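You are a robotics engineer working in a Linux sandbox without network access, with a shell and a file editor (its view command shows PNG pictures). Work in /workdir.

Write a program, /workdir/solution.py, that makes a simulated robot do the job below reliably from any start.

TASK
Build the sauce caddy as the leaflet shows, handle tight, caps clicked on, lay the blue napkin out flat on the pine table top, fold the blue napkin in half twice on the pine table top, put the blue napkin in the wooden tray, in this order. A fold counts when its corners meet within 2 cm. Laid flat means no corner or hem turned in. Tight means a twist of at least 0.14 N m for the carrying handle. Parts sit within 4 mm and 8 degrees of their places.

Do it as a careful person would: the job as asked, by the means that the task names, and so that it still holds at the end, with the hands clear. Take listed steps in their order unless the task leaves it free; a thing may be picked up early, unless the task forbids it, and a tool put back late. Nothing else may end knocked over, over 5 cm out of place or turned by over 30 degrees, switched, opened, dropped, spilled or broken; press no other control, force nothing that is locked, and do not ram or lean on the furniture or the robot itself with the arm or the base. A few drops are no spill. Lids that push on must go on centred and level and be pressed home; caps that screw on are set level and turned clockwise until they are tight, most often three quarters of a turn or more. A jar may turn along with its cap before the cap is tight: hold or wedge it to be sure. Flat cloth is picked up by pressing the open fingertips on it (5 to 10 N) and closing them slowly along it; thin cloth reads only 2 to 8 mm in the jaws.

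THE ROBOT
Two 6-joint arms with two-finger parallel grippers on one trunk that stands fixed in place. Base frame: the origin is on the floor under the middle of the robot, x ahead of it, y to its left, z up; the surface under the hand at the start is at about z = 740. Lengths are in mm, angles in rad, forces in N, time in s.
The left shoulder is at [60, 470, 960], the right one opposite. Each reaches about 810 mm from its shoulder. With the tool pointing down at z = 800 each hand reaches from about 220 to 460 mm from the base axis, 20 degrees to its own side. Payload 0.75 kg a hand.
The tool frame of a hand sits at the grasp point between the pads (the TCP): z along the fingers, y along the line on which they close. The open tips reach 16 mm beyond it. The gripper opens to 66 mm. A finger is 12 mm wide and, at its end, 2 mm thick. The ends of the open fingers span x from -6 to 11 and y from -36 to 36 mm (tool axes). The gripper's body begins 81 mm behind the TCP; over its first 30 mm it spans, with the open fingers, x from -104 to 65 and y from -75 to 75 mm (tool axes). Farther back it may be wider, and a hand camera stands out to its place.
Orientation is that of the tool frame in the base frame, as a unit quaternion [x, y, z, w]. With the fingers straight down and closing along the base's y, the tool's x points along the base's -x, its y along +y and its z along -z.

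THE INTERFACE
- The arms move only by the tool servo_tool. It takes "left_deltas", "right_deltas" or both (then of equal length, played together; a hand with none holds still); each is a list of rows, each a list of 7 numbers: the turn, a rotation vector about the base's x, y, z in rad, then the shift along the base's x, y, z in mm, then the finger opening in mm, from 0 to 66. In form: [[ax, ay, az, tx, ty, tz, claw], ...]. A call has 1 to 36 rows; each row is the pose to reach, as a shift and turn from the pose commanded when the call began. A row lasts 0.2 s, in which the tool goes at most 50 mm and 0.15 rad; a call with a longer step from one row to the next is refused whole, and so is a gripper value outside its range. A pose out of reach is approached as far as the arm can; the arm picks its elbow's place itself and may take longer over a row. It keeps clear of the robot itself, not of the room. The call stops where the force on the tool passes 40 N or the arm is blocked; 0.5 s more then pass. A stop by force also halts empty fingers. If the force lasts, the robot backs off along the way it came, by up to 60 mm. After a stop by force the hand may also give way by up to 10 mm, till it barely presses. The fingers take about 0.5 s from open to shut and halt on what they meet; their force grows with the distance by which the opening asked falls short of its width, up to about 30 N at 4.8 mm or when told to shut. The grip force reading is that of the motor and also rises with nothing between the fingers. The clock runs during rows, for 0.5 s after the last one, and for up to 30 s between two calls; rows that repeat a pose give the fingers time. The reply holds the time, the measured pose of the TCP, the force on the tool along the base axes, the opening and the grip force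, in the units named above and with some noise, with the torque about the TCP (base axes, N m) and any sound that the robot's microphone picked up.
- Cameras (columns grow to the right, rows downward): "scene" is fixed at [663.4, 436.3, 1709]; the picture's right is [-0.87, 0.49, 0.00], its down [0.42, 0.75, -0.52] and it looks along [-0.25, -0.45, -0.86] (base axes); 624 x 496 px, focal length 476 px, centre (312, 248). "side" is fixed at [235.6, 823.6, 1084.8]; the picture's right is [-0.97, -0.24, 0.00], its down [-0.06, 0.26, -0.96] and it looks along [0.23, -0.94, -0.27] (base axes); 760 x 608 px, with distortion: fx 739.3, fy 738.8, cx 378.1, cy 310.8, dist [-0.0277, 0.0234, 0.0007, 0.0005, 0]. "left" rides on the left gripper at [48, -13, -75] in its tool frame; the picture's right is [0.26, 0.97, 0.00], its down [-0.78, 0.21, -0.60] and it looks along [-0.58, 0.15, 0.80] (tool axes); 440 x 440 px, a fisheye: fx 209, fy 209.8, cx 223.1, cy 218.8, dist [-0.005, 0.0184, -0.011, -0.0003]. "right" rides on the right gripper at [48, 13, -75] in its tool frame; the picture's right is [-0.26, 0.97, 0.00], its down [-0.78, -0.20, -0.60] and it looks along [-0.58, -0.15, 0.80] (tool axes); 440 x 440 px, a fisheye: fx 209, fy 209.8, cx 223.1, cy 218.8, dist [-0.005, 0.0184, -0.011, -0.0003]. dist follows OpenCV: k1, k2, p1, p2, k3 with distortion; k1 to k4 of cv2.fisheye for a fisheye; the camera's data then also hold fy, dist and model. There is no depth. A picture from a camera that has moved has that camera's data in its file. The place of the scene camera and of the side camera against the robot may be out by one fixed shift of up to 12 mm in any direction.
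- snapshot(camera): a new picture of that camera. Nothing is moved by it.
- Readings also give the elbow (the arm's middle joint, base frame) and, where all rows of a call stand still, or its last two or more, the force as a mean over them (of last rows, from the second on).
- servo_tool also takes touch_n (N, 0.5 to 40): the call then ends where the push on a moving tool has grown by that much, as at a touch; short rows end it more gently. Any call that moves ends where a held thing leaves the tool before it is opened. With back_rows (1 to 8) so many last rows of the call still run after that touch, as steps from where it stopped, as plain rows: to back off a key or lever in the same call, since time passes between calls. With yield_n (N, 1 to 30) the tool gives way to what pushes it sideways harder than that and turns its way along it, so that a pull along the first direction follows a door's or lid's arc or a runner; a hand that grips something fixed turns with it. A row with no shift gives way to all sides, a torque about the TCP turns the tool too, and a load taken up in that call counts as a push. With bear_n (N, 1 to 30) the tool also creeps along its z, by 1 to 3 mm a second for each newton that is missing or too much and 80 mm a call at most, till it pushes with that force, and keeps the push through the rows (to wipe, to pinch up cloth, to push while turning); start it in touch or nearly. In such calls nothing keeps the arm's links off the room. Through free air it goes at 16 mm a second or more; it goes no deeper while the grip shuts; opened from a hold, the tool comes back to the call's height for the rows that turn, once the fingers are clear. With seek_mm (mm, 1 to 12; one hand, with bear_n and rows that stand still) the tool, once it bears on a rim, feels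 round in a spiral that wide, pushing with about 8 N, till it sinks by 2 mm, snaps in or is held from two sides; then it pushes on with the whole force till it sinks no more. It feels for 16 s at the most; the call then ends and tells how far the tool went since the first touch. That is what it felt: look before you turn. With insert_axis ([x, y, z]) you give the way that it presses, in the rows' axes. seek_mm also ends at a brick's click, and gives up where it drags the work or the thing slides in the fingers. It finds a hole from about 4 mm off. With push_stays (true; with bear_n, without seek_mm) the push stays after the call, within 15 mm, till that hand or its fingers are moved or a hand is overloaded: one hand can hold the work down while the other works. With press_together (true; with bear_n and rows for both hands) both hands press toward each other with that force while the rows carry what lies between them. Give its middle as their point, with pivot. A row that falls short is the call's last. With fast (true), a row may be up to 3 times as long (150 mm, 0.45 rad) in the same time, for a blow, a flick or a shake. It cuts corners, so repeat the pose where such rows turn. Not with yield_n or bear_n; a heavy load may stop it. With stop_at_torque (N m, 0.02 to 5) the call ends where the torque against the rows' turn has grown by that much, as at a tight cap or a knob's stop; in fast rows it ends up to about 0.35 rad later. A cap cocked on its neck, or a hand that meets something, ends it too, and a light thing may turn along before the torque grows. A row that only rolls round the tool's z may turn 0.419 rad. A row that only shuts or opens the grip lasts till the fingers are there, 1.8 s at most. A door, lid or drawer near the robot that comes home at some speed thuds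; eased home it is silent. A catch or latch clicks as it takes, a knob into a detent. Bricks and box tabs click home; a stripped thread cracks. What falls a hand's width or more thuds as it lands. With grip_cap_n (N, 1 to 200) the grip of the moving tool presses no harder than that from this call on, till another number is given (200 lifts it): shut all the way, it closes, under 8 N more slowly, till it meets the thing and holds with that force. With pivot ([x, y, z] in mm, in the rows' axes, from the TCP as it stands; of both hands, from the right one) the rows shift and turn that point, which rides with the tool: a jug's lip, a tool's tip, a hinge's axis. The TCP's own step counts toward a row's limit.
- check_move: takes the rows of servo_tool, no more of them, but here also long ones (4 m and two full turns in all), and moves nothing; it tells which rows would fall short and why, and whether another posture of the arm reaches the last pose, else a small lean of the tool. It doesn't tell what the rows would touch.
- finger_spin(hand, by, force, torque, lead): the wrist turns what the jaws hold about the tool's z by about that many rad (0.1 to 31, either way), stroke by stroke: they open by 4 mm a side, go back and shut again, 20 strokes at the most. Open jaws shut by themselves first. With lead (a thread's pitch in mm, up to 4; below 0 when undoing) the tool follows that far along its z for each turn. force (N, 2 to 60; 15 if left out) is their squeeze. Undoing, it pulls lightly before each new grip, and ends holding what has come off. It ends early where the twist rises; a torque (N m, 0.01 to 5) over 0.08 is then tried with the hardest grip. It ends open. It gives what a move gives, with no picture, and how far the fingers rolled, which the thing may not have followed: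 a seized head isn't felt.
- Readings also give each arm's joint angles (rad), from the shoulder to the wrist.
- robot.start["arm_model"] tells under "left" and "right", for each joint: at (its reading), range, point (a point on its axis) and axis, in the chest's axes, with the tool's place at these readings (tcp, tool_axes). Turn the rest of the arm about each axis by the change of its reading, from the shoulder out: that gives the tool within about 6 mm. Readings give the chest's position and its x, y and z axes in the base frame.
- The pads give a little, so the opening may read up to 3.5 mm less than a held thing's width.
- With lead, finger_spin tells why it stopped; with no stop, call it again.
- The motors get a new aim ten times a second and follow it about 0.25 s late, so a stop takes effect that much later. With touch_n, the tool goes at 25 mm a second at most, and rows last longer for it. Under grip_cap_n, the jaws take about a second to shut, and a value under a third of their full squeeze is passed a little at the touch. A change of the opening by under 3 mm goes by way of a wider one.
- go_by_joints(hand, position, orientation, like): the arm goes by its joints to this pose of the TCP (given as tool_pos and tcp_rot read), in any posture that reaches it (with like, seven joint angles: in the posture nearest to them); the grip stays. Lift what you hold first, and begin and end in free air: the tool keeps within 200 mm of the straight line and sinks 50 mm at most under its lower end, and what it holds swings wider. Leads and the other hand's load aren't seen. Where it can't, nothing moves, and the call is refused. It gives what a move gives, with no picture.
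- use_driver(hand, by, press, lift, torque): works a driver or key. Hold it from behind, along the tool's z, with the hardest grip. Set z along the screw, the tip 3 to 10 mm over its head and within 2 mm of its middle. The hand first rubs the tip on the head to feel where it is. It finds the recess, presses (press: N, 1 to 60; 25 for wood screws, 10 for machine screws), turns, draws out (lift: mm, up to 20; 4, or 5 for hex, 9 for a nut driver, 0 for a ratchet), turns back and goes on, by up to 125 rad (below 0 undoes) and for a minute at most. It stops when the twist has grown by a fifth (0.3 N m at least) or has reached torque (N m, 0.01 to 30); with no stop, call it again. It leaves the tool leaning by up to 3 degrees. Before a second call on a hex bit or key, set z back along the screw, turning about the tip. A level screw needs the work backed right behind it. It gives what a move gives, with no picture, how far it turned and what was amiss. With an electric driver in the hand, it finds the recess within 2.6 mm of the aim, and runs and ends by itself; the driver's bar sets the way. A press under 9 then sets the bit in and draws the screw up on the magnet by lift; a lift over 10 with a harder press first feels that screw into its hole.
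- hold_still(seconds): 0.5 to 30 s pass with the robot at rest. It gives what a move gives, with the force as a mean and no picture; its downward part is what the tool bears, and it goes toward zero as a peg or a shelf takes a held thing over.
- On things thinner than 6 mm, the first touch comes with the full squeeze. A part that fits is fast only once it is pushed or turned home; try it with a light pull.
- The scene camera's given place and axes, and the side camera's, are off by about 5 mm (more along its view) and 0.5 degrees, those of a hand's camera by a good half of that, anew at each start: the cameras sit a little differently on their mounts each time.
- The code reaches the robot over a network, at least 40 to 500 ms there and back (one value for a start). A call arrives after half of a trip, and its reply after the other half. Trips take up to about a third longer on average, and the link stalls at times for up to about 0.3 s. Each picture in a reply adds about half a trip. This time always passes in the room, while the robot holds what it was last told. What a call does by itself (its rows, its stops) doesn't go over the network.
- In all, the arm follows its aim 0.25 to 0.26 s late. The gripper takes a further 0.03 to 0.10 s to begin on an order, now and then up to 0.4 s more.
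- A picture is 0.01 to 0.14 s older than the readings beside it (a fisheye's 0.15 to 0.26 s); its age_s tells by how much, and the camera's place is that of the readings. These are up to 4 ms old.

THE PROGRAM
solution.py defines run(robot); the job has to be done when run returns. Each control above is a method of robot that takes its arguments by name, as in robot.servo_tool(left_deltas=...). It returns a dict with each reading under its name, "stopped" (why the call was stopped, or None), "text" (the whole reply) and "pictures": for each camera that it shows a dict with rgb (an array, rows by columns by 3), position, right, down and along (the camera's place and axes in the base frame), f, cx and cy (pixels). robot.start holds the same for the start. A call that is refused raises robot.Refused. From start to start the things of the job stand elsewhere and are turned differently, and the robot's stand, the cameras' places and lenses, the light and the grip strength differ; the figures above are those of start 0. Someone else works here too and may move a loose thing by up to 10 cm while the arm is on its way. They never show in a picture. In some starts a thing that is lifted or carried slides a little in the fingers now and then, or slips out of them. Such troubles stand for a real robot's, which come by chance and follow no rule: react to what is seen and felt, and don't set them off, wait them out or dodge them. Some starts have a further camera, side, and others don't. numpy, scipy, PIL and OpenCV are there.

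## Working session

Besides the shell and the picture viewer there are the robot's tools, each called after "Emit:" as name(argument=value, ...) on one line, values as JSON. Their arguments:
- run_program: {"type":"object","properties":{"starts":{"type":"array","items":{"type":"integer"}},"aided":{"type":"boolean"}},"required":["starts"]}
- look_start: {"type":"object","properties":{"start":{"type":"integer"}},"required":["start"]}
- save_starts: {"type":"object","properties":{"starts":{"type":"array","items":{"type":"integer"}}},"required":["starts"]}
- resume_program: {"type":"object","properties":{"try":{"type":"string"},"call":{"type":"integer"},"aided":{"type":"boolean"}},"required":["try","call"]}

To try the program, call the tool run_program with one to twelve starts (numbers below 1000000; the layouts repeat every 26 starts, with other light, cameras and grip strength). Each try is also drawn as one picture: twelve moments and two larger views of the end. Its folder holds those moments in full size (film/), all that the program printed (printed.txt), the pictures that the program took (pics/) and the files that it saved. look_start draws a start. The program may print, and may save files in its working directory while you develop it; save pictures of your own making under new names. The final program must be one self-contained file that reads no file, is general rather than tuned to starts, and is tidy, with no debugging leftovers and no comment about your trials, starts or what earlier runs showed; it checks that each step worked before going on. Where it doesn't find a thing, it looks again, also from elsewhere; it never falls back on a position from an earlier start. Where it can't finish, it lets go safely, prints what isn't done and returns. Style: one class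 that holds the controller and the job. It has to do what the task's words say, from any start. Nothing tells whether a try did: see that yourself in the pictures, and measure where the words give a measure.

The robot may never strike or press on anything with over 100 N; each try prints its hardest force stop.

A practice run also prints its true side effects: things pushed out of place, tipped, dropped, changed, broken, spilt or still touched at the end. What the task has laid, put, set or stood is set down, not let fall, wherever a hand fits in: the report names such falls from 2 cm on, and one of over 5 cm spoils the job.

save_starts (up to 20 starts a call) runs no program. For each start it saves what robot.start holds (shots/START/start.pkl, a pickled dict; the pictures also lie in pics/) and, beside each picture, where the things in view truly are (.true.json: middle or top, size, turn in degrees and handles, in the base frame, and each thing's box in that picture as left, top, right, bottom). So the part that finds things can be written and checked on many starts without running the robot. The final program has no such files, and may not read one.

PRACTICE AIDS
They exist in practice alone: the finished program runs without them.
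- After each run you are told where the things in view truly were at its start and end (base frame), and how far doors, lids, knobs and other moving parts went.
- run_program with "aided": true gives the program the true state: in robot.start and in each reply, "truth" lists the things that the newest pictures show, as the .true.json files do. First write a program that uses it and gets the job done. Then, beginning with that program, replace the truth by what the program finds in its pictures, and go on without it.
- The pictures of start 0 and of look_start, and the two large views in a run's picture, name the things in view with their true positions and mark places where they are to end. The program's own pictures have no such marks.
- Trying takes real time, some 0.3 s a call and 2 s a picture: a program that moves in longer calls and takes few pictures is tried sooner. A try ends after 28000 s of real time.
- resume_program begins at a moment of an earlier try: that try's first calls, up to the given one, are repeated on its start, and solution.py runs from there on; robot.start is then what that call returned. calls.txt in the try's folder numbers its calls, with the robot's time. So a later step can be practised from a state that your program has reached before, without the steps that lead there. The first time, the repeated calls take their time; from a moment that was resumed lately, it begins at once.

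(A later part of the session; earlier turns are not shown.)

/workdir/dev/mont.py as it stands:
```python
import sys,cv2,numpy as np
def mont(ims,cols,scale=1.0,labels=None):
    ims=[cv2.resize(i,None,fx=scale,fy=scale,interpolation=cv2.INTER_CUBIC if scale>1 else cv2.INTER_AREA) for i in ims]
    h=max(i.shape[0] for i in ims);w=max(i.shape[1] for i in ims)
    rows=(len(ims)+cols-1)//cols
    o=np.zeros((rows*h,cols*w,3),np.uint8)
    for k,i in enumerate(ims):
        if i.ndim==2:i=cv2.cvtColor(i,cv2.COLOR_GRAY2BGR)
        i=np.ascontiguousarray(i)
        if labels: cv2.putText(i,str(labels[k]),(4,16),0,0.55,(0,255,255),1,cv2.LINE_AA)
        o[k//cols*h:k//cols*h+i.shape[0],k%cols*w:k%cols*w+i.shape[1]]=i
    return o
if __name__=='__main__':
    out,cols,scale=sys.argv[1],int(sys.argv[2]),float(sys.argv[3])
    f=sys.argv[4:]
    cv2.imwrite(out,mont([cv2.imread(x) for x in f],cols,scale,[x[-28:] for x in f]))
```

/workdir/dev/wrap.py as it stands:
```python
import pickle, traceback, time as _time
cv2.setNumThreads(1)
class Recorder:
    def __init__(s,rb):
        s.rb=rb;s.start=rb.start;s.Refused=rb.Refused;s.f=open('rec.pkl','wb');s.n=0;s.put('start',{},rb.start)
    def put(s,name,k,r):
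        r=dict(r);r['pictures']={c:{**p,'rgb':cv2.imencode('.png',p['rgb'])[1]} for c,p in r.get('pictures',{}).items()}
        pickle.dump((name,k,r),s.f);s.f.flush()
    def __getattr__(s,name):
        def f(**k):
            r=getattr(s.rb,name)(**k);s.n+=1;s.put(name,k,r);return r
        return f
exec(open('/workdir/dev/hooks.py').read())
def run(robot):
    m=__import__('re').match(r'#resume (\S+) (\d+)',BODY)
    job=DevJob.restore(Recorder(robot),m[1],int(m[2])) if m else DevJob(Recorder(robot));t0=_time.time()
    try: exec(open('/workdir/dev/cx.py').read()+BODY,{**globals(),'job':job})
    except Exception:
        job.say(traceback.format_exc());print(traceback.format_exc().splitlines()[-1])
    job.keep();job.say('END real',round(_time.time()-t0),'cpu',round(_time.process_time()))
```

Emit:
run_program(starts=[8,34,60,86,112,138,164,190,216,242,268,294], aided=true)

```text
start 8: the program crashed; ended at 0 s after 0 calls; force stops 0; side effects: none; picture: runs/055_start8/film.png
truly, at the start (base frame, mm): sauce caddy middle [387.0, 189.0, 760.0], turned 14.0 degrees; red squeeze bottle middle [521.0, 262.0, 787.0], turned -5.0 degrees; yellow squeeze bottle middle [565.0, 385.0, 787.0], turned -21.0 degrees; green squeeze bottle middle [473.0, 333.0, 787.0], turned -176.0 degrees; salt shaker middle [587.0, -340.0, 778.0], turned 22.0 degrees; carrying handle middle [523.0, -261.0, 811.0], turned -173.0 degrees; red nozzle cap middle [544.0, 456.0, 756.0], turned 23.0 degrees; yellow nozzle cap middle [427.0, 426.0, 756.0], turned -20.0 degrees; green nozzle cap middle [573.0, -16.0, 756.0], turned -116.0 degrees; blue napkin middle [447.0, -52.0, 761.0], its own corners [[450.0, -18.0, 741.0], [419.0, -131.0, 742.0], [411.0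, -1.0, 741.0], [507.0, 41.0, 740.0]], 19% lying open; pine table top top [590.0, 0.0, 740.0], turned 90.0 degrees; tray top [377.0, -354.0, 745.0], turned -91.0 degrees; wooden tray middle [377.0, -354.0, 751.0], turned -91.0 degrees
truly, at the end (base frame, mm): sauce caddy middle [387.0, 189.0, 760.0], turned 14.0 degrees; red squeeze bottle middle [521.0, 262.0, 787.0], turned -5.0 degrees; yellow squeeze bottle middle [565.0, 385.0, 787.0], turned -21.0 degrees; green squeeze bottle middle [473.0, 333.0, 787.0], turned -176.0 degrees; salt shaker middle [587.0, -340.0, 778.0], turned 22.0 degrees; carrying handle middle [523.0, -261.0, 811.0], turned -173.0 degrees; red nozzle cap middle [544.0, 456.0, 756.0], turned 23.0 degrees; yellow nozzle cap middle [427.0, 426.0, 756.0], turned -20.0 degrees; green nozzle cap middle [573.0, -16.0, 756.0], turned -116.0 degrees; blue napkin middle [447.0, -52.0, 761.0], its own corners [[450.0, -18.0, 741.0], [419.0, -131.0, 742.0], [411.0, -1.0, 741.0], [507.0, 41.0, 740.0]], 19% lying open; pine table top top [590.0, 0.0, 740.0], turned 90.0 degrees; tray top [377.0, -354.0, 745.0], turned -91.0 degrees; wooden tray middle [377.0, -354.0, 751.0], turned -91.0 degrees
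_pickle.PicklingError: Can't pickle <function slide at 0x7f9f6370d6c0>: import of module '<run_path>' failed
Traceback (most recent call last):
  File "solution.py", line 2235, in run
    job.keep();job.say('END real',round(_time.time()-t0),'cpu',round(_time.process_time()))
    ~~~~~~~~^^
  File "<string>", line 27, in keep
_pickle.PicklingError: Can't pickle <function slide at 0x7f9f6370d6c0>: import of module '<run_path>' failed

start 34: the program crashed; ended at 0 s after 0 calls; force stops 0; side effects: none; picture: runs/055_start34/film.png
truly, at the start (base frame, mm): sauce caddy middle [387.0, 189.0, 760.0], turned 14.0 degrees; red squeeze bottle middle [521.0, 262.0, 787.0], turned -5.0 degrees; yellow squeeze bottle middle [565.0, 385.0, 787.0], turned -21.0 degrees; green squeeze bottle middle [473.0, 333.0, 787.0], turned -176.0 degrees; salt shaker middle [587.0, -340.0, 778.0], turned 22.0 degrees; carrying handle middle [523.0, -261.0, 811.0], turned -173.0 degrees; red nozzle cap middle [544.0, 456.0, 756.0], turned 23.0 degrees; yellow nozzle cap middle [427.0, 426.0, 756.0], turned -20.0 degrees; green nozzle cap middle [573.0, -16.0, 756.0], turned -116.0 degrees; blue napkin middle [447.0, -52.0, 761.0], its own corners [[450.0, -18.0, 741.0], [419.0, -131.0, 742.0], [411.0, -1.0, 741.0], [507.0, 41.0, 740.0]], 19% lying open; pine table top top [590.0, 0.0, 740.0], turned 90.0 degrees; tray top [377.0, -354.0, 745.0], turned -91.0 degrees; wooden tray middle [377.0, -354.0, 751.0], turned -91.0 degrees; leaflet middle [765.0, 45.0, 873.0], turned -82.0 degrees
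truly, at the end (base frame, mm): sauce caddy middle [387.0, 189.0, 760.0], turned 14.0 degrees; red squeeze bottle middle [521.0, 262.0, 787.0], turned -5.0 degrees; yellow squeeze bottle middle [565.0, 385.0, 787.0], turned -21.0 degrees; green squeeze bottle middle [473.0, 333.0, 787.0], turned -176.0 degrees; salt shaker middle [587.0, -340.0, 778.0], turned 22.0 degrees; carrying handle middle [523.0, -261.0, 811.0], turned -173.0 degrees; red nozzle cap middle [544.0, 456.0, 756.0], turned 23.0 degrees; yellow nozzle cap middle [427.0, 426.0, 756.0], turned -20.0 degrees; green nozzle cap middle [573.0, -16.0, 756.0], turned -116.0 degrees; blue napkin middle [447.0, -52.0, 761.0], its own corners [[450.0, -18.0, 741.0], [419.0, -131.0, 742.0], [411.0, -1.0, 741.0], [507.0, 41.0, 740.0]], 19% lying open; pine table top top [590.0, 0.0, 740.0], turned 90.0 degrees; tray top [377.0, -354.0, 745.0], turned -91.0 degrees; wooden tray middle [377.0, -354.0, 751.0], turned -91.0 degrees; leaflet middle [765.0, 45.0, 873.0], turned -82.0 degrees
_pickle.PicklingError: Can't pickle <function slide at 0x7f5bbb72d6c0>: import of module '<run_path>' failed
Traceback (most recent call last):
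  File "solution.py", line 2235, in run
    job.keep();job.say('END real',round(_time.time()-t0),'cpu',round(_time.process_time()))
    ~~~~~~~~^^
  File "<string>", line 27, in keep
_pickle.PicklingError: Can't pickle <function slide at 0x7f5bbb72d6c0>: import of module '<run_path>' failed

start 60: the program crashed; ended at 0 s after 0 calls; force stops 0; side effects: none; picture: runs/055_start60/film.png
truly, at the start (base frame, mm): sauce caddy middle [387.0, 189.0, 760.0], turned 14.0 degrees; red squeeze bottle middle [521.0, 262.0, 787.0], turned -5.0 degrees; yellow squeeze bottle middle [565.0, 385.0, 787.0], turned -21.0 degrees; green squeeze bottle middle [473.0, 333.0, 787.0], turned -176.0 degrees; salt shaker middle [587.0, -340.0, 778.0], turned 22.0 degrees; carrying handle middle [523.0, -261.0, 811.0], turned -173.0 degrees; red nozzle cap middle [544.0, 456.0, 756.0], turned 23.0 degrees; yellow nozzle cap middle [427.0, 426.0, 756.0], turned -20.0 degrees; green nozzle cap middle [573.0, -16.0, 756.0], turned -116.0 degrees; blue napkin middle [447.0, -52.0, 761.0], its own corners [[450.0, -18.0, 741.0], [419.0, -131.0, 742.0], [411.0, -1.0, 741.0], [507.0, 41.0, 740.0]], 19% lying open; pine table top top [590.0, 0.0, 740.0], turned 90.0 degrees; tray top [377.0, -354.0, 745.0], turned -91.0 degrees; wooden tray middle [377.0, -354.0, 751.0], turned -91.0 degrees
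truly, at the end (base frame, mm): sauce caddy middle [387.0, 189.0, 760.0], turned 14.0 degrees; red squeeze bottle middle [521.0, 262.0, 787.0], turned -5.0 degrees; yellow squeeze bottle middle [565.0, 385.0, 787.0], turned -21.0 degrees; green squeeze bottle middle [473.0, 333.0, 787.0], turned -176.0 degrees; salt shaker middle [587.0, -340.0, 778.0], turned 22.0 degrees; carrying handle middle [523.0, -261.0, 811.0], turned -173.0 degrees; red nozzle cap middle [544.0, 456.0, 756.0], turned 23.0 degrees; yellow nozzle cap middle [427.0, 426.0, 756.0], turned -20.0 degrees; green nozzle cap middle [573.0, -16.0, 756.0], turned -116.0 degrees; blue napkin middle [447.0, -52.0, 761.0], its own corners [[450.0, -18.0, 741.0], [419.0, -131.0, 742.0], [411.0, -1.0, 741.0], [507.0, 41.0, 740.0]], 19% lying open; pine table top top [590.0, 0.0, 740.0], turned 90.0 degrees; tray top [377.0, -354.0, 745.0], turned -91.0 degrees; wooden tray middle [377.0, -354.0, 751.0], turned -91.0 degrees
_pickle.PicklingError: Can't pickle <function slide at 0x7fc3867096c0>: import of module '<run_path>' failed
Traceback (most recent call last):
  File "solution.py", line 2235, in run
    job.keep();job.say('END real',round(_time.time()-t0),'cpu',round(_time.process_time()))
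    ~~~~~~~~^^
  File "<string>", line 27, in keep
_pickle.PicklingError: Can't pickle <function slide at 0x7fc3867096c0>: import of module '<run_path>' failed

start 86: the program crashed; ended at 0 s after 0 calls; force stops 0; side effects: none; picture: runs/055_start86/film.png
truly, at the start (base frame, mm): sauce caddy middle [387.0, 189.0, 760.0], turned 14.0 degrees; red squeeze bottle middle [521.0, 262.0, 787.0], turned -5.0 degrees; yellow squeeze bottle middle [565.0, 385.0, 787.0], turned -21.0 degrees; green squeeze bottle middle [473.0, 333.0, 787.0], turned -176.0 degrees; salt shaker middle [587.0, -340.0, 778.0], turned 22.0 degrees; carrying handle middle [523.0, -261.0, 811.0], turned -173.0 degrees; red nozzle cap middle [544.0, 456.0, 756.0], turned 23.0 degrees; yellow nozzle cap middle [427.0, 426.0, 756.0], turned -20.0 degrees; green nozzle cap middle [573.0, -16.0, 756.0], turned -116.0 degrees; blue napkin middle [447.0, -52.0, 761.0], its own corners [[450.0, -18.0, 741.0], [419.0, -131.0, 742.0], [411.0, -1.0, 741.0], [507.0, 41.0, 740.0]], 19% lying open; pine table top top [590.0, 0.0, 740.0], turned 90.0 degrees; tray top [377.0, -354.0, 745.0], turned -91.0 degrees; wooden tray middle [377.0, -354.0, 751.0], turned -91.0 degrees
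truly, at the end (base frame, mm): sauce caddy middle [387.0, 189.0, 760.0], turned 14.0 degrees; red squeeze bottle middle [521.0, 262.0, 787.0], turned -5.0 degrees; yellow squeeze bottle middle [565.0, 385.0, 787.0], turned -21.0 degrees; green squeeze bottle middle [473.0, 333.0, 787.0], turned -176.0 degrees; salt shaker middle [587.0, -340.0, 778.0], turned 22.0 degrees; carrying handle middle [523.0, -261.0, 811.0], turned -173.0 degrees; red nozzle cap middle [544.0, 456.0, 756.0], turned 23.0 degrees; yellow nozzle cap middle [427.0, 426.0, 756.0], turned -20.0 degrees; green nozzle cap middle [573.0, -16.0, 756.0], turned -116.0 degrees; blue napkin middle [447.0, -52.0, 761.0], its own corners [[450.0, -18.0, 741.0], [419.0, -131.0, 742.0], [411.0, -1.0, 741.0], [507.0, 41.0, 740.0]], 19% lying open; pine table top top [590.0, 0.0, 740.0], turned 90.0 degrees; tray top [377.0, -354.0, 745.0], turned -91.0 degrees; wooden tray middle [377.0, -354.0, 751.0], turned -91.0 degrees
_pickle.PicklingError: Can't pickle <function slide at 0x7fb4c55b56c0>: import of module '<run_path>' failed
Traceback (most recent call last):
  File "solution.py", line 2235, in run
    job.keep();job.say('END real',round(_time.time()-t0),'cpu',round(_time.process_time()))
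    ~~~~~~~~^^
  File "<string>", line 27, in keep
_pickle.PicklingError: Can't pickle <function slide at 0x7fb4c55b56c0>: import of module '<run_path>' failed

start 112: the program crashed; ended at 0 s after 0 calls; force stops 0; side effects: none; picture: runs/055_start112/film.png
truly, at the start (base frame, mm): sauce caddy middle [387.0, 189.0, 760.0], turned 14.0 degrees; red squeeze bottle middle [521.0, 262.0, 787.0], turned -5.0 degrees; yellow squeeze bottle middle [565.0, 385.0, 787.0], turned -21.0 degrees; green squeeze bottle middle [473.0, 333.0, 787.0], turned -176.0 degrees; salt shaker middle [587.0, -340.0, 778.0], turned 22.0 degrees; carrying handle middle [523.0, -261.0, 811.0], turned -173.0 degrees; red nozzle cap middle [544.0, 456.0, 756.0], turned 23.0 degrees; yellow nozzle cap middle [427.0, 426.0, 756.0], turned -20.0 degrees; green nozzle cap middle [573.0, -16.0, 756.0], turned -116.0 degrees; blue napkin middle [447.0, -52.0, 761.0], its own corners [[450.0, -18.0, 741.0], [419.0, -131.0, 742.0], [411.0, -1.0, 741.0], [507.0, 41.0, 740.0]], 19% lying open; pine table top top [590.0, 0.0, 740.0], turned 90.0 degrees; tray top [377.0, -354.0, 745.0], turned -91.0 degrees; wooden tray middle [377.0, -354.0, 751.0], turned -91.0 degrees
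truly, at the end (base frame, mm): sauce caddy middle [387.0, 189.0, 760.0], turned 14.0 degrees; red squeeze bottle middle [521.0, 262.0, 787.0], turned -5.0 degrees; yellow squeeze bottle middle [565.0, 385.0, 787.0], turned -21.0 degrees; green squeeze bottle middle [473.0, 333.0, 787.0], turned -176.0 degrees; salt shaker middle [587.0, -340.0, 778.0], turned 22.0 degrees; carrying handle middle [523.0, -261.0, 811.0], turned -173.0 degrees; red nozzle cap middle [544.0, 456.0, 756.0], turned 23.0 degrees; yellow nozzle cap middle [427.0, 426.0, 756.0], turned -20.0 degrees; green nozzle cap middle [573.0, -16.0, 756.0], turned -116.0 degrees; blue napkin middle [447.0, -52.0, 761.0], its own corners [[450.0, -18.0, 741.0], [419.0, -131.0, 742.0], [411.0, -1.0, 741.0], [507.0, 41.0, 740.0]], 19% lying open; pine table top top [590.0, 0.0, 740.0], turned 90.0 degrees; tray top [377.0, -354.0, 745.0], turned -91.0 degrees; wooden tray middle [377.0, -354.0, 751.0], turned -91.0 degrees
_pickle.PicklingError: Can't pickle <function slide at 0x7fb5481196c0>: import of module '<run_path>' failed
Traceback (most recent call last):
  File "solution.py", line 2235, in run
    job.keep();job.say('END real',round(_time.time()-t0),'cpu',round(_time.process_time()))
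    ~~~~~~~~^^
  File "<string>", line 27, in keep
_pickle.PicklingError: Can't pickle <function slide at 0x7fb5481196c0>: import of module '<run_path>' failed

start 138: the program crashed; ended at 0 s after 0 calls; force stops 0; side effects: none; picture: runs/055_start138/film.png
truly, at the start (base frame, mm): sauce caddy middle [387.0, 189.0, 760.0], turned 14.0 degrees; red squeeze bottle middle [521.0, 262.0, 787.0], turned -5.0 degrees; yellow squeeze bottle middle [565.0, 385.0, 787.0], turned -21.0 degrees; green squeeze bottle middle [473.0, 333.0, 787.0], turned -176.0 degrees; salt shaker middle [587.0, -340.0, 778.0], turned 22.0 degrees; carrying handle middle [523.0, -261.0, 811.0], turned -173.0 degrees; red nozzle cap middle [544.0, 456.0, 756.0], turned 23.0 degrees; yellow nozzle cap middle [427.0, 426.0, 756.0], turned -20.0 degrees; green nozzle cap middle [573.0, -16.0, 756.0], turned -116.0 degrees; blue napkin middle [447.0, -52.0, 761.0], its own corners [[450.0, -18.0, 741.0], [419.0, -131.0, 742.0], [411.0, -1.0, 741.0], [507.0, 41.0, 740.0]], 19% lying open; pine table top top [590.0, 0.0, 740.0], turned 90.0 degrees; tray top [377.0, -354.0, 745.0], turned -91.0 degrees; wooden tray middle [377.0, -354.0, 751.0], turned -91.0 degrees
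truly, at the end (base frame, mm): sauce caddy middle [387.0, 189.0, 760.0], turned 14.0 degrees; red squeeze bottle middle [521.0, 262.0, 787.0], turned -5.0 degrees; yellow squeeze bottle middle [565.0, 385.0, 787.0], turned -21.0 degrees; green squeeze bottle middle [473.0, 333.0, 787.0], turned -176.0 degrees; salt shaker middle [587.0, -340.0, 778.0], turned 22.0 degrees; carrying handle middle [523.0, -261.0, 811.0], turned -173.0 degrees; red nozzle cap middle [544.0, 456.0, 756.0], turned 23.0 degrees; yellow nozzle cap middle [427.0, 426.0, 756.0], turned -20.0 degrees; green nozzle cap middle [573.0, -16.0, 756.0], turned -116.0 degrees; blue napkin middle [447.0, -52.0, 761.0], its own corners [[450.0, -18.0, 741.0], [419.0, -131.0, 742.0], [411.0, -1.0, 741.0], [507.0, 41.0, 740.0]], 19% lying open; pine table top top [590.0, 0.0, 740.0], turned 90.0 degrees; tray top [377.0, -354.0, 745.0], turned -91.0 degrees; wooden tray middle [377.0, -354.0, 751.0], turned -91.0 degrees
_pickle.PicklingError: Can't pickle <function slide at 0x7fc0cbaf56c0>: import of module '<run_path>' failed
Traceback (most recent call last):
  File "solution.py", line 2235, in run
    job.keep();job.say('END real',round(_time.time()-t0),'cpu',round(_time.process_time()))
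    ~~~~~~~~^^
  File "<string>", line 27, in keep
_pickle.PicklingError: Can't pickle <function slide at 0x7fc0cbaf56c0>: import of module '<run_path>' failed

start 164: the program crashed; ended at 0 s after 0 calls; force stops 0; side effects: none; picture: runs/055_start164/film.png
truly, at the start (base frame, mm): sauce caddy middle [387.0, 189.0, 760.0], turned 14.0 degrees; red squeeze bottle middle [521.0, 262.0, 787.0], turned -5.0 degrees; yellow squeeze bottle middle [565.0, 385.0, 787.0], turned -21.0 degrees; green squeeze bottle middle [473.0, 333.0, 787.0], turned -176.0 degrees; salt shaker middle [587.0, -340.0, 778.0], turned 22.0 degrees; carrying handle middle [523.0, -261.0, 811.0], turned -173.0 degrees; red nozzle cap middle [544.0, 456.0, 756.0], turned 23.0 degrees; yellow nozzle cap middle [427.0, 426.0, 756.0], turned -20.0 degrees; green nozzle cap middle [573.0, -16.0, 756.0], turned -116.0 degrees; blue napkin middle [447.0, -52.0, 761.0], its own corners [[450.0, -18.0, 741.0], [419.0, -131.0, 742.0], [411.0, -1.0, 741.0], [507.0, 41.0, 740.0]], 19% lying open; pine table top top [590.0, 0.0, 740.0], turned 90.0 degrees; tray top [377.0, -354.0, 745.0], turned -91.0 degrees; wooden tray middle [377.0, -354.0, 751.0], turned -91.0 degrees
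truly, at the end (base frame, mm): sauce caddy middle [387.0, 189.0, 760.0], turned 14.0 degrees; red squeeze bottle middle [521.0, 262.0, 787.0], turned -5.0 degrees; yellow squeeze bottle middle [565.0, 385.0, 787.0], turned -21.0 degrees; green squeeze bottle middle [473.0, 333.0, 787.0], turned -176.0 degrees; salt shaker middle [587.0, -340.0, 778.0], turned 22.0 degrees; carrying handle middle [523.0, -261.0, 811.0], turned -173.0 degrees; red nozzle cap middle [544.0, 456.0, 756.0], turned 23.0 degrees; yellow nozzle cap middle [427.0, 426.0, 756.0], turned -20.0 degrees; green nozzle cap middle [573.0, -16.0, 756.0], turned -116.0 degrees; blue napkin middle [447.0, -52.0, 761.0], its own corners [[450.0, -18.0, 741.0], [419.0, -131.0, 742.0], [411.0, -1.0, 741.0], [507.0, 41.0, 740.0]], 19% lying open; pine table top top [590.0, 0.0, 740.0], turned 90.0 degrees; tray top [377.0, -354.0, 745.0], turned -91.0 degrees; wooden tray middle [377.0, -354.0, 751.0], turned -91.0 degrees
_pickle.PicklingError: Can't pickle <function slide at 0x7f4b5dc216c0>: import of module '<run_path>' failed
Traceback (most recent call last):
  File "solution.py", line 2235, in run
    job.keep();job.say('END real',round(_time.time()-t0),'cpu',round(_time.process_time()))
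    ~~~~~~~~^^
  File "<string>", line 27, in keep
_pickle.PicklingError: Can't pickle <function slide at 0x7f4b5dc216c0>: import of module '<run_path>' failed

start 190: the program crashed; ended at 0 s after 0 calls; force stops 0; side effects: none; picture: runs/055_start190/film.png
truly, at the start (base frame, mm): sauce caddy middle [387.0, 189.0, 760.0], turned 14.0 degrees; red squeeze bottle middle [521.0, 262.0, 787.0], turned -5.0 degrees; yellow squeeze bottle middle [565.0, 385.0, 787.0], turned -21.0 degrees; green squeeze bottle middle [473.0, 333.0, 787.0], turned -176.0 degrees; salt shaker middle [587.0, -340.0, 778.0], turned 22.0 degrees; carrying handle middle [523.0, -261.0, 811.0], turned -173.0 degrees; red nozzle cap middle [544.0, 456.0, 756.0], turned 23.0 degrees; yellow nozzle cap middle [427.0, 426.0, 756.0], turned -20.0 degrees; green nozzle cap middle [573.0, -16.0, 756.0], turned -116.0 degrees; blue napkin middle [447.0, -52.0, 761.0], its own corners [[450.0, -18.0, 741.0], [419.0, -131.0, 742.0], [411.0, -1.0, 741.0], [507.0, 41.0, 740.0]], 19% lying open; pine table top top [590.0, 0.0, 740.0], turned 90.0 degrees; tray top [377.0, -354.0, 745.0], turned -91.0 degrees; wooden tray middle [377.0, -354.0, 751.0], turned -91.0 degrees; leaflet middle [765.0, 45.0, 873.0], turned -82.0 degrees
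truly, at the end (base frame, mm): sauce caddy middle [387.0, 189.0, 760.0], turned 14.0 degrees; red squeeze bottle middle [521.0, 262.0, 787.0], turned -5.0 degrees; yellow squeeze bottle middle [565.0, 385.0, 787.0], turned -21.0 degrees; green squeeze bottle middle [473.0, 333.0, 787.0], turned -176.0 degrees; salt shaker middle [587.0, -340.0, 778.0], turned 22.0 degrees; carrying handle middle [523.0, -261.0, 811.0], turned -173.0 degrees; red nozzle cap middle [544.0, 456.0, 756.0], turned 23.0 degrees; yellow nozzle cap middle [427.0, 426.0, 756.0], turned -20.0 degrees; green nozzle cap middle [573.0, -16.0, 756.0], turned -116.0 degrees; blue napkin middle [447.0, -52.0, 761.0], its own corners [[450.0, -18.0, 741.0], [419.0, -131.0, 742.0], [411.0, -1.0, 741.0], [507.0, 41.0, 740.0]], 19% lying open; pine table top top [590.0, 0.0, 740.0], turned 90.0 degrees; tray top [377.0, -354.0, 745.0], turned -91.0 degrees; wooden tray middle [377.0, -354.0, 751.0], turned -91.0 degrees; leaflet middle [765.0, 45.0, 873.0], turned -82.0 degrees
_pickle.PicklingError: Can't pickle <function slide at 0x7fe7fcba96c0>: import of module '<run_path>' failed
Traceback (most recent call last):
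  File "solution.py", line 2235, in run
    job.keep();job.say('END real',round(_time.time()-t0),'cpu',round(_time.process_time()))
    ~~~~~~~~^^
  File "<string>", line 27, in keep
_pickle.PicklingError: Can't pickle <function slide at 0x7fe7fcba96c0>: import of module '<run_path>' failed

start 216: the program crashed; ended at 0 s after 0 calls; force stops 0; side effects: none; picture: runs/055_start216/film.png
truly, at the start (base frame, mm): sauce caddy middle [387.0, 189.0, 760.0], turned 14.0 degrees; red squeeze bottle middle [521.0, 262.0, 787.0], turned -5.0 degrees; yellow squeeze bottle middle [565.0, 385.0, 787.0], turned -21.0 degrees; green squeeze bottle middle [473.0, 333.0, 787.0], turned -176.0 degrees; salt shaker middle [587.0, -340.0, 778.0], turned 22.0 degrees; carrying handle middle [523.0, -261.0, 811.0], turned -173.0 degrees; red nozzle cap middle [544.0, 456.0, 756.0], turned 23.0 degrees; yellow nozzle cap middle [427.0, 426.0, 756.0], turned -20.0 degrees; green nozzle cap middle [573.0, -16.0, 756.0], turned -116.0 degrees; blue napkin middle [447.0, -52.0, 761.0], its own corners [[450.0, -18.0, 741.0], [419.0, -131.0, 742.0], [411.0, -1.0, 741.0], [507.0, 41.0, 740.0]], 19% lying open; pine table top top [590.0, 0.0, 740.0], turned 90.0 degrees; tray top [377.0, -354.0, 745.0], turned -91.0 degrees; wooden tray middle [377.0, -354.0, 751.0], turned -91.0 degrees
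truly, at the end (base frame, mm): sauce caddy middle [387.0, 189.0, 760.0], turned 14.0 degrees; red squeeze bottle middle [521.0, 262.0, 787.0], turned -5.0 degrees; yellow squeeze bottle middle [565.0, 385.0, 787.0], turned -21.0 degrees; green squeeze bottle middle [473.0, 333.0, 787.0], turned -176.0 degrees; salt shaker middle [587.0, -340.0, 778.0], turned 22.0 degrees; carrying handle middle [523.0, -261.0, 811.0], turned -173.0 degrees; red nozzle cap middle [544.0, 456.0, 756.0], turned 23.0 degrees; yellow nozzle cap middle [427.0, 426.0, 756.0], turned -20.0 degrees; green nozzle cap middle [573.0, -16.0, 756.0], turned -116.0 degrees; blue napkin middle [447.0, -52.0, 761.0], its own corners [[450.0, -18.0, 741.0], [419.0, -131.0, 742.0], [411.0, -1.0, 741.0], [507.0, 41.0, 740.0]], 19% lying open; pine table top top [590.0, 0.0, 740.0], turned 90.0 degrees; tray top [377.0, -354.0, 745.0], turned -91.0 degrees; wooden tray middle [377.0, -354.0, 751.0], turned -91.0 degrees
_pickle.PicklingError: Can't pickle <function slide at 0x7f91fa23d6c0>: import of module '<run_path>' failed
Traceback (most recent call last):
  File "solution.py", line 2235, in run
    job.keep();job.say('END real',round(_time.time()-t0),'cpu',round(_time.process_time()))
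    ~~~~~~~~^^
  File "<string>", line 27, in keep
_pickle.PicklingError: Can't pickle <function slide at 0x7f91fa23d6c0>: import of module '<run_path>' failed

start 242: the program crashed; ended at 0 s after 0 calls; force stops 0; side effects: none; picture: runs/055_start242/film.png
truly, at the start (base frame, mm): sauce caddy middle [387.0, 189.0, 760.0], turned 14.0 degrees; red squeeze bottle middle [521.0, 262.0, 787.0], turned -5.0 degrees; yellow squeeze bottle middle [565.0, 385.0, 787.0], turned -21.0 degrees; green squeeze bottle middle [473.0, 333.0, 787.0], turned -176.0 degrees; salt shaker middle [587.0, -340.0, 778.0], turned 22.0 degrees; carrying handle middle [523.0, -261.0, 811.0], turned -173.0 degrees; red nozzle cap middle [544.0, 456.0, 756.0], turned 23.0 degrees; yellow nozzle cap middle [427.0, 426.0, 756.0], turned -20.0 degrees; green nozzle cap middle [573.0, -16.0, 756.0], turned -116.0 degrees; blue napkin middle [447.0, -52.0, 761.0], its own corners [[450.0, -18.0, 741.0], [419.0, -131.0, 742.0], [411.0, -1.0, 741.0], [507.0, 41.0, 740.0]], 19% lying open; pine table top top [590.0, 0.0, 740.0], turned 90.0 degrees; tray top [377.0, -354.0, 745.0], turned -91.0 degrees; wooden tray middle [377.0, -354.0, 751.0], turned -91.0 degrees
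truly, at the end (base frame, mm): sauce caddy middle [387.0, 189.0, 760.0], turned 14.0 degrees; red squeeze bottle middle [521.0, 262.0, 787.0], turned -5.0 degrees; yellow squeeze bottle middle [565.0, 385.0, 787.0], turned -21.0 degrees; green squeeze bottle middle [473.0, 333.0, 787.0], turned -176.0 degrees; salt shaker middle [587.0, -340.0, 778.0], turned 22.0 degrees; carrying handle middle [523.0, -261.0, 811.0], turned -173.0 degrees; red nozzle cap middle [544.0, 456.0, 756.0], turned 23.0 degrees; yellow nozzle cap middle [427.0, 426.0, 756.0], turned -20.0 degrees; green nozzle cap middle [573.0, -16.0, 756.0], turned -116.0 degrees; blue napkin middle [447.0, -52.0, 761.0], its own corners [[450.0, -18.0, 741.0], [419.0, -131.0, 742.0], [411.0, -1.0, 741.0], [507.0, 41.0, 740.0]], 19% lying open; pine table top top [590.0, 0.0, 740.0], turned 90.0 degrees; tray top [377.0, -354.0, 745.0], turned -91.0 degrees; wooden tray middle [377.0, -354.0, 751.0], turned -91.0 degrees
_pickle.PicklingError: Can't pickle <function slide at 0x7fa5ff34d6c0>: import of module '<run_path>' failed
Traceback (most recent call last):
  File "solution.py", line 2235, in run
    job.keep();job.say('END real',round(_time.time()-t0),'cpu',round(_time.process_time()))
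    ~~~~~~~~^^
  File "<string>", line 27, in keep
_pickle.PicklingError: Can't pickle <function slide at 0x7fa5ff34d6c0>: import of module '<run_path>' failed

start 268: the program crashed; ended at 0 s after 0 calls; force stops 0; side effects: none; picture: runs/055_start268/film.png
truly, at the start (base frame, mm): sauce caddy middle [387.0, 189.0, 760.0], turned 14.0 degrees; red squeeze bottle middle [521.0, 262.0, 787.0], turned -5.0 degrees; yellow squeeze bottle middle [565.0, 385.0, 787.0], turned -21.0 degrees; green squeeze bottle middle [473.0, 333.0, 787.0], turned -176.0 degrees; salt shaker middle [587.0, -340.0, 778.0], turned 22.0 degrees; carrying handle middle [523.0, -261.0, 811.0], turned -173.0 degrees; red nozzle cap middle [544.0, 456.0, 756.0], turned 23.0 degrees; yellow nozzle cap middle [427.0, 426.0, 756.0], turned -20.0 degrees; green nozzle cap middle [573.0, -16.0, 756.0], turned -116.0 degrees; blue napkin middle [447.0, -52.0, 761.0], its own corners [[450.0, -18.0, 741.0], [419.0, -131.0, 742.0], [411.0, -1.0, 741.0], [507.0, 41.0, 740.0]], 19% lying open; pine table top top [590.0, 0.0, 740.0], turned 90.0 degrees; tray top [377.0, -354.0, 745.0], turned -91.0 degrees; wooden tray middle [377.0, -354.0, 751.0], turned -91.0 degrees
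truly, at the end (base frame, mm): sauce caddy middle [387.0, 189.0, 760.0], turned 14.0 degrees; red squeeze bottle middle [521.0, 262.0, 787.0], turned -5.0 degrees; yellow squeeze bottle middle [565.0, 385.0, 787.0], turned -21.0 degrees; green squeeze bottle middle [473.0, 333.0, 787.0], turned -176.0 degrees; salt shaker middle [587.0, -340.0, 778.0], turned 22.0 degrees; carrying handle middle [523.0, -261.0, 811.0], turned -173.0 degrees; red nozzle cap middle [544.0, 456.0, 756.0], turned 23.0 degrees; yellow nozzle cap middle [427.0, 426.0, 756.0], turned -20.0 degrees; green nozzle cap middle [573.0, -16.0, 756.0], turned -116.0 degrees; blue napkin middle [447.0, -52.0, 761.0], its own corners [[450.0, -18.0, 741.0], [419.0, -131.0, 742.0], [411.0, -1.0, 741.0], [507.0, 41.0, 740.0]], 19% lying open; pine table top top [590.0, 0.0, 740.0], turned 90.0 degrees; tray top [377.0, -354.0, 745.0], turned -91.0 degrees; wooden tray middle [377.0, -354.0, 751.0], turned -91.0 degrees
_pickle.PicklingError: Can't pickle <function slide at 0x7f45ea1196c0>: import of module '<run_path>' failed
Traceback (most recent call last):
  File "solution.py", line 2235, in run
    job.keep();job.say('END real',round(_time.time()-t0),'cpu',round(_time.process_time()))
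    ~~~~~~~~^^
  File "<string>", line 27, in keep
_pickle.PicklingError: Can't pickle <function slide at 0x7f45ea1196c0>: import of module '<run_path>' failed

start 294: the program crashed; ended at 0 s after 0 calls; force stops 0; side effects: none; picture: runs/055_start294/film.png
truly, at the start (base frame, mm): sauce caddy middle [387.0, 189.0, 760.0], turned 14.0 degrees; red squeeze bottle middle [521.0, 262.0, 787.0], turned -5.0 degrees; yellow squeeze bottle middle [565.0, 385.0, 787.0], turned -21.0 degrees; green squeeze bottle middle [473.0, 333.0, 787.0], turned -176.0 degrees; salt shaker middle [587.0, -340.0, 778.0], turned 22.0 degrees; carrying handle middle [523.0, -261.0, 811.0], turned -173.0 degrees; red nozzle cap middle [544.0, 456.0, 756.0], turned 23.0 degrees; yellow nozzle cap middle [427.0, 426.0, 756.0], turned -20.0 degrees; green nozzle cap middle [573.0, -16.0, 756.0], turned -116.0 degrees; blue napkin middle [447.0, -52.0, 761.0], its own corners [[450.0, -18.0, 741.0], [419.0, -131.0, 742.0], [411.0, -1.0, 741.0], [507.0, 41.0, 740.0]], 19% lying open; pine table top top [590.0, 0.0, 740.0], turned 90.0 degrees; tray top [377.0, -354.0, 745.0], turned -91.0 degrees; wooden tray middle [377.0, -354.0, 751.0], turned -91.0 degrees
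truly, at the end (base frame, mm): sauce caddy middle [387.0, 189.0, 760.0], turned 14.0 degrees; red squeeze bottle middle [521.0, 262.0, 787.0], turned -5.0 degrees; yellow squeeze bottle middle [565.0, 385.0, 787.0], turned -21.0 degrees; green squeeze bottle middle [473.0, 333.0, 787.0], turned -176.0 degrees; salt shaker middle [587.0, -340.0, 778.0], turned 22.0 degrees; carrying handle middle [523.0, -261.0, 811.0], turned -173.0 degrees; red nozzle cap middle [544.0, 456.0, 756.0], turned 23.0 degrees; yellow nozzle cap middle [427.0, 426.0, 756.0], turned -20.0 degrees; green nozzle cap middle [573.0, -16.0, 756.0], turned -116.0 degrees; blue napkin middle [447.0, -52.0, 761.0], its own corners [[450.0, -18.0, 741.0], [419.0, -131.0, 742.0], [411.0, -1.0, 741.0], [507.0, 41.0, 740.0]], 19% lying open; pine table top top [590.0, 0.0, 740.0], turned 90.0 degrees; tray top [377.0, -354.0, 745.0], turned -91.0 degrees; wooden tray middle [377.0, -354.0, 751.0], turned -91.0 degrees
_pickle.PicklingError: Can't pickle <function slide at 0x7ff5892856c0>: import of module '<run_path>' failed
Traceback (most recent call last):
  File "solution.py", line 2235, in run
    job.keep();job.say('END real',round(_time.time()-t0),'cpu',round(_time.process_time()))
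    ~~~~~~~~^^
  File "<string>", line 27, in keep
_pickle.PicklingError: Can't pickle <function slide at 0x7ff5892856c0>: import of module '<run_path>' failed
```

```bash
cd /workdir/dev; cat build.py; ls; cat dbg.py 2>/dev/null | head -120
```

```text
"""build.py final | build.py dev 'python statements using job'"""
import sys,glob
src=''.join(open(f).read() for f in sorted(glob.glob('/workdir/src/*.py')))
open('/workdir/dev/sol.py','w').write(src)
if len(sys.argv)>1:
    if sys.argv[1]=='dev':
        body=sys.argv[2] if len(sys.argv)>2 else 'job.run()'
        if body.endswith('.py'): body=open(body).read()
        src+='\n\nBODY='+repr(body)+'\n'+open('/workdir/dev/wrap.py').read()
    open('/workdir/solution.py','w').write(src)
compile(src,'x','exec')
__pycache__
a.py
base0.py
base1.py
bc.py
body
build.py
cal1.pkl
cal1.py
cal2.py
cal3.py
cal4.py
cal5.py
cal6.py
cl
cx.py
e.py
e1.py
ed.py
fc.py
fl
fr.py
hooks.py
hv.py
hw.py
keep15.pkl
keys.py
lay.py
lg
m1.py
m2.py
m3.py
m4.py
mont.py
nl
o1.txt
o2.txt
plan0.py
pm
pv.py
q.py
replay.py
s1.py
s2.py
sm.py
sol.py
sp.py
sq.py
src_bak1
src_bak2
src_bak3
st.py
t.py
tm
tr.py
traced.txt
vis0.py
vis1.py
vis2.py
world.py
wrap.py
x1.py
x2.py
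```

```bash
cd /workdir/dev; cat wrap.py; cat world.py | head -80; cat keys.py; cat ed.py
```

```text
import pickle, traceback, time as _time
cv2.setNumThreads(1)
class Recorder:
    def __init__(s,rb):
        s.rb=rb;s.start=rb.start;s.Refused=rb.Refused;s.f=open('rec.pkl','wb');s.n=0;s.put('start',{},rb.start)
    def put(s,name,k,r):
        r=dict(r);r['pictures']={c:{**p,'rgb':cv2.imencode('.png',p['rgb'])[1]} for c,p in r.get('pictures',{}).items()}
        pickle.dump((name,k,r),s.f);s.f.flush()
    def __getattr__(s,name):
        def f(**k):
            r=getattr(s.rb,name)(**k);s.n+=1;s.put(name,k,r);return r
        return f
exec(open('/workdir/dev/hooks.py').read())
def run(robot):
    m=__import__('re').match(r'#resume (\S+) (\d+)',BODY)
    job=DevJob.restore(Recorder(robot),m[1],int(m[2])) if m else DevJob(Recorder(robot));t0=_time.time()
    try: exec(open('/workdir/dev/cx.py').read()+BODY,{**globals(),'job':job})
    except Exception:
        job.say(traceback.format_exc());print(traceback.format_exc().splitlines()[-1])
    job.keep();job.say('END real',round(_time.time()-t0),'cpu',round(_time.process_time()))
from replay import *
LO=np.array([-3.05,-1.81,.3,-3.05,-1.83,-3.05]);HI=np.array([3.05,1.2217,3.1,3.05,2.19,3.05])
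class Mock:
    Refused=Exception
    def __init__(s,j):s.j=j;s.n=0;s.bad=[];s.minroom=99;s.where=''
    def servo_tool(s,**k):
        j=s.j;s.n+=1;r={'text':'','stopped':None};Q={}
        for h in HANDS:
            if h+'_deltas' not in k:continue
            p0,R0=j.read_pose(h);q=j.joints(h);Q[h]=[]
            for row in np.array(k[h+'_deltas']):
                p,R=p0+row[3:6],turn(row[:3])@R0;q=inverse(h,p,R,q[3]);Q[h].append(q)
                b=np.flatnonzero((q<LO)|(q>HI))
                if len(b):s.bad.append((h,b.tolist(),p.round().tolist()))
            r|={h+'_tool_pos':p,h+'_tcp_rot':Rotation.from_matrix(R).as_quat(),h+'_joint angles':np.insert(q,2,0),h+'_finger_gap':max(row[6],2)}
        j.reading.update(r)
        for h in Q:
            c=j.clearance(h,Q[h],j.gap(h))
            if c.min()<s.minroom:s.minroom=c.min();s.where=(h,forward(h,Q[h][c.argmin()])[0].round().tolist())
        if len(Q)==2 and j.apart(Q)<5:s.bad.append(('apart',round(j.apart(Q))))
        return r
def world(s,run='050'):
    j=at(f'{run}_start{s}',27);j.logfile='/dev/null';j.robot=Mock(j);j.bench=j.choose_bench();return j
def built(s):
    j=world(s);j.heap=np.zeros((0,3));c=j.things['caddy'];c.pos=np.array([380,j.bench[1]+420,TABLE])
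    for t in j.things.values():t.fitted=t.base is not None
    j.follow_up();j.hang=lambda *a:0;j.look_past_arms=lambda n:None;j.measure_corner=lambda *a:1;j.find_tray=lambda:0
    for h in HANDS:j.park(h)
    j.robot.minroom=99
    return j
def rep(j,*tag):
    m=j.robot
    if m.bad or m.minroom<3 or tag[-1] is False or tag[-1] is None:print('  ',*tag,len(m.bad),m.bad[:1],round(m.minroom),m.where)
    m.bad=[];m.minroom=99
import pickle,sys,json
S=[8+26*k for k in range(12)];K={}
for i,s in enumerate(S):
    st=pickle.load(open(f'/workdir/shots/{s}/start.pkl','rb'))
    K[int(round(st['left_tool_pos'][0]*10))]=sys.argv[1][i%len(sys.argv[1])]
    if len(sys.argv)>2:
        j=json.load(open(f'/workdir/shots/{s}/pics/000_scene.true.json'));j=j if isinstance(j,list) else j['things']
        print(s,'side' in st['pictures'],st['left_tool_pos'],[t.get('own_corners') for t in j if 'napkin' in t['name']],[t['centre'] for t in j if 'leaf' in t['name']])
assert len(K)==12
print('KEYS=',K)
import glob
def rep(a,b,n=1):
    fs=[f for f in glob.glob('/workdir/src/*.py') if a in open(f).read()]
    assert len(fs)==1,(fs,a[:80]);s=open(fs[0]).read();assert n==0 or s.count(a)==n,(s.count(a),a[:80])
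    open(fs[0],'w').write(s.replace(a,b))
def span(a,z,b):
    """replace from the start of a up to (not including) z"""
    fs=[f for f in glob.glob('/workdir/src/*.py') if a in open(f).read()]
    assert len(fs)==1,(fs,a[:80]);s=open(fs[0]).read();assert s.count(a)==1,a
    i=s.index(a);k=len(s) if z is None else s.index(z,i+len(a))
    open(fs[0],'w').write(s[:i]+b+s[k:])
def fn(b):
    """replace the function or method of the same name"""
    import re
    m=re.search(r'^( *)def (\w+)\(',b,re.M);ind,name=m.groups();a=f'\n{ind}def {name}('
    fs=[f for f in glob.glob('/workdir/src/*.py') if a in open(f).read()];assert len(fs)==1,(fs,name)
    s=open(fs[0]).read();i=s.index(a)+1
    e=re.search(r'\n\n+(?= {0,%d}\S)|\n*\Z'%len(ind),s[i:])
    open(fs[0],'w').write(s[:i]+b.strip('\n')+s[i+e.start():])
```

```bash
cd /workdir/dev; cat hooks.py; cat cx.py | head -40; cat replay.py
```

```text
np.set_printoptions(precision=2,suppress=True,linewidth=200)
TNAME={'caddy':'sauce caddy','salt':'salt shaker','handle':'carrying handle','tray':'wooden tray','table':'pine table top','leaflet':'leaflet',**{f'{c} bottle':f'{c} squeeze bottle' for c in SAUCES},**{f'{c} cap':f'{c} nozzle cap' for c in SAUCES}}
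class DevJob(Job):
    logfile='log.txt'
    def __init__(s,robot):
        s.T={t['name']:t for t in robot.start.get('truth',[])};s.views=[]
        super().__init__(robot)
    def say(s,*a):
        with open(s.logfile,'a') as f: print('%d t%.0f'%(s.robot.n,s.reading['t']),*a,file=f)
    def dump(s):
        return {k:v for k,v in vars(s).items() if k not in('robot','reading','views','things','arms','logfile')}|dict(
          things={n:{k:(v.name if k=='base' and v else v) for k,v in vars(t).items() if k not in('pose','unknowns')} for n,t in s.things.items()},
          arms={h:{k:(v.name if k=='load' and v else v) for k,v in vars(a).items()} for h,a in s.arms.items()})
    @classmethod
    def restore(c,robot,run,n):
        f=open(f'/workdir/runs/{run}/states.pkl','rb')
        while True:
            m,d=pickle.load(f)
            if m==n:break
        s=c.__new__(c);s.robot=robot;robot.n=n;s.reading=dict(robot.start);vars(s).update(d)
        s.things={k:Record(**{'fall':0.,**t}) for k,t in d['things'].items()};s.arms={h:Record(**a) for h,a in d['arms'].items()}
        for t in s.things.values():t.base=s.things.get(t.base)
        for a in s.arms.values():a.load=s.things.get(a.load)
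        return s
    def keep(s):
        if s.logfile=='log.txt':
            with open('states.pkl','ab') as f:pickle.dump((s.robot.n,s.dump()),f)
    def call(s,control,**k):
        s.keep()
        r=super().call(control,**k)
        s.T.update({t['name']:t for t in r.get('truth',[])})
        x=[l.replace('; the commanded pose is now the measured one','')[:150] for l in r['text'].split('\n') if l and not l.startswith(('left_','right_','chest','t:','stops so far','left joints','right joints'))]
        if control!='snapshot' and (x or r['stopped']): s.say('  <',control,{a:b for a,b in k.items() if 'deltas' not in a and a!='insert_axis'},'STOP' if r['stopped'] else '',x)
        return r
    def truth(s,name): return s.T.get(TNAME.get(name,name))
    def tr(s,name):
        t=s.truth(name)
        return t and '[T %s z%s tilt %s yaw %s]'%(t['centre'][:2],t['foot_top_z'],t.get('tilt'),t['yaw'])
    def measure(s,views,thing,*a,**k):
        p=thing.pos;r=super().measure(views,thing,*a,**k)
        if len(views)<6 and k.get('reaches')!=(12,7,4,2) and not(len(a)>2 and a[2][0]==5):s.say('  measure',thing.name,thing.pos.round(1),'d',(thing.pos-p).round(1),'axis',np.degrees(thing.rot[:2,2]).round(1),'share %.2f'%r,s.tr(thing.name) or '')
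        return r
    def settle(s,hand,pose,*a,**k):
        n=s.robot.n;r=super().settle(hand,pose,*a,**k);p,R=s.tool(hand)
        s.say('  settle',s.robot.n-n,(p-pose[0]).round(1),np.degrees(turn_vector(R@pose[1].T)).round(1));return r
    def press(s,hand,*a,**k):
        p=s.tool(hand)[0];r=super().press(hand,*a,**k);L=s.arms[hand].load
        s.say('  press',a,k,'moved',(s.tool(hand)[0]-p).round(1),'F',s.reading[hand+'_ft_force'],'gap',s.gap(hand),'load-seat',(L.pos-s.seat(L)[0]).round(1) if L is not None and L.base is not None else '');return r
def _short(x):
    if isinstance(x,Record):return getattr(x,'name','rec')
    if isinstance(x,np.ndarray):return str(x.round(1).tolist()) if x.size<13 and x.shape!=(3,3) else 'arr'
    if isinstance(x,(list,tuple)):return '('+','.join(map(_short,x[:6]))+')'
    if isinstance(x,dict):return '{'+','.join(f'{k}:{_short(v)}' for k,v in x.items())+'}'
    if isinstance(x,float):return '%.2f'%x
    return getattr(x,'__name__',str(x))
def _trace(name):
    import functools
    def f(s,*a,**k):
        s.say('>',name,_short(a));r=getattr(Job,name)(s,*a,**k)
        if r is not None:s.say('=',name,_short(r),'gaps',s.gap('left'),s.gap('right'))
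        return r
    if hasattr(Job,name):setattr(DevJob,name,functools.wraps(getattr(Job,name))(f))
for _n in open('/workdir/dev/traced.txt').read().split():_trace(_n)
def pairs(t):
    C=np.array(t['own_corners']);return [(f'{a}{b}',int(round(norm(C[a]-C[b])))) for a in range(4) for b in range(a) if norm(C[a]-C[b])<70]
def _draw(s,tag,vs,o,marks=()):
    t=s.truth('blue napkin');c=np.array([420.,0,TABLE+2]) if o is None else (o.min(0)+o.max(0))/2
    s.say('NAP',tag,*([np.array(t['own_corners']).astype(int).tolist(),'open',round(100*t.get('lies_open',0)),t.get('top_z'),pairs(t)] if t else []))
    P=grid(c,220,220,1).reshape(441,441,3).transpose(1,0,2)[::-1,::-1]
    acc=0;W=0
    for v in vs:
        px=project(v,P);w=(sample(v.free,px)*(sample(np.maximum(v.maps['cloth'],v.maps['bare']),px)+.01)*v.focal[0]/norm(P-v.pos)*abs(unit(P-v.pos)[...,2]))**8+1e-25
        acc=acc+w[...,None]*sample(v.smooth,px)/s.cameras[v.name].pine*(200,160,105);W=W+w[...,None]
    im=np.ascontiguousarray((255*np.clip(acc/W,0,1)**.8).astype(np.uint8)[...,::-1])
    uv=lambda p:(220-(np.asarray(p,float)-c)[...,1::-1])
    if o is not None:
        dots(im,uv(o[::4]),1,(0,255,255),4)
        K=corners_of(o);s.say('   area %.0f'%area(o)**.5,[(*k.pos[:2].astype(int).tolist(),int(np.degrees(k.angle)),int(k.blunt)) for k in K])
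        for k in K:dots(im,uv(k.pos),1,(0,160,0),20)
    if t:
        for i,p in enumerate(t['own_corners']):dots(im,uv(p),1,(0,0,255),14);cv2.putText(im,str(i),tuple((uv(p)+4).astype(int).tolist()),0,.45,(0,0,255))
    for m in marks:dots(im,uv(m),1,(255,255,255),24)
    cv2.putText(im,f'{s.robot.n} {tag} {c[:2].astype(int)}',(3,14),0,.5,(0,0,0))
    if s.logfile=='log.txt':cv2.imwrite('top_%04d.png'%s.robot.n,im)
    return im
DevJob.draw=_draw
def dots(im,uv,sc,col,r=7):
    for u in np.reshape(uv,(-1,2)):
        if np.abs(u).max()<2000:cv2.circle(im,tuple((((u+.5)*sc-.5)*8).astype(int).tolist()),r,col,-1,cv2.LINE_AA,3)
def _hang(s,tag):
    s.look('side' if 'side' in s.cameras else 'scene');t=s.truth('blue napkin')
    s.say('HANG',tag,*([np.array(t['own_corners']).astype(int).tolist(),pairs(t)] if t else []),'tips',s.fingertips('left').round(),s.fingertips('right').round(),'span %.1f'%norm(s.fingertips('left')-s.fingertips('right')),'Fy',s.reading['left_ft_force'][1],s.reading['right_ft_force'][1],'g',s.gap('left'),s.gap('right'))
DevJob.hang=_hang

import pickle,sys,os,glob,time
os.environ.setdefault('OMP_NUM_THREADS','1');os.environ.setdefault('OPENBLAS_NUM_THREADS','1')
from sol import *
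import sol
from mont import mont
cv2.setNumThreads(1)
exec(open('/workdir/dev/hooks.py').read())
def records(run):
    f=open(f'{run}/rec.pkl','rb');L=[]
    while True:
        try:L.append(pickle.load(f))
        except Exception:return L
def dec(r): return {**r,'pictures':{c:{**p,'rgb':cv2.imdecode(p['rgb'],1)} for c,p in r['pictures'].items()}}
class End(BaseException):pass
class Replay:
    class Refused(Exception):pass
    def __init__(s,run,stop=None): s.L=records(run);s.start=dec(s.L[0][2]);s.n=0;s.stop=stop
    def __getattr__(s,name):
        def f(**k):
            s.n+=1
            if s.n>=len(s.L) or s.L[s.n][0]!=name or (s.stop and s.n>s.stop): raise End(s.n,name)
            return dec(s.L[s.n][2])
        return f
def rundir(s,n=None): return sorted(glob.glob(f'/workdir/runs/{"%03d"%n if n else "*"}_start{s}'))[-1]
def mk(run,stop=None,log='/dev/null'):
    j=DevJob(Replay(run,stop));j.logfile=log;return j
COL=dict(red=(0,0,255),green=(0,255,0),yellow=(0,255,255),blue=(255,0,0),brown=(0,70,140),white=(255,255,255),dark=(120,0,120),pine=(90,110,110))
def paint(v): return np.clip(sum(v.maps[k][...,None]/255*np.array(c) for k,c in COL.items()),0,255).astype(np.uint8)
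def dots(im,uv,sc,col,r=7):
    for u in np.reshape(uv,(-1,2)):
        if np.abs(u).max()<2000:cv2.circle(im,tuple((((u+.5)*sc-.5)*8).astype(int).tolist()),r,col,-1,cv2.LINE_AA,3)
def show(v,things=(),sc=1,sight=(),mask=True):
    im=cv2.resize(v.smooth[...,::-1],None,fx=sc,fy=sc,interpolation=cv2.INTER_CUBIC)
    if mask:cv2.drawContours(im,cv2.findContours(cv2.resize(v.free,None,fx=sc,fy=sc,interpolation=0),cv2.RETR_LIST,1)[0],-1,(160,0,160),1)
    for t in things:
        if t.pos is None:continue
        P=template('leaflet')[0] if t.kind=='leaflet' else np.vstack([e[0] for e in outlines(t,(v.pos-t.pos)@t.rot)])
        dots(im,project(v,P@t.rot.T+t.pos),sc,(255,255,0))
    for s in sight:
        if s.view is v:dots(im,s.pixels,sc,(0,0,255))
    return im
def at(run,n):
    """Job restored just before call n+1 of a (possibly resumed) run"""
    d=f'/workdir/runs/{run}';first=pickle.load(open(d+'/states.pkl','rb'))[0]
    rb=Replay(d);j=DevJob.restore(rb,run,n);j.logfile='/dev/stdout';rb.n=n-first
    for _,_,r in rb.L[:rb.n+1]:j.reading.update(r)
    return j
```

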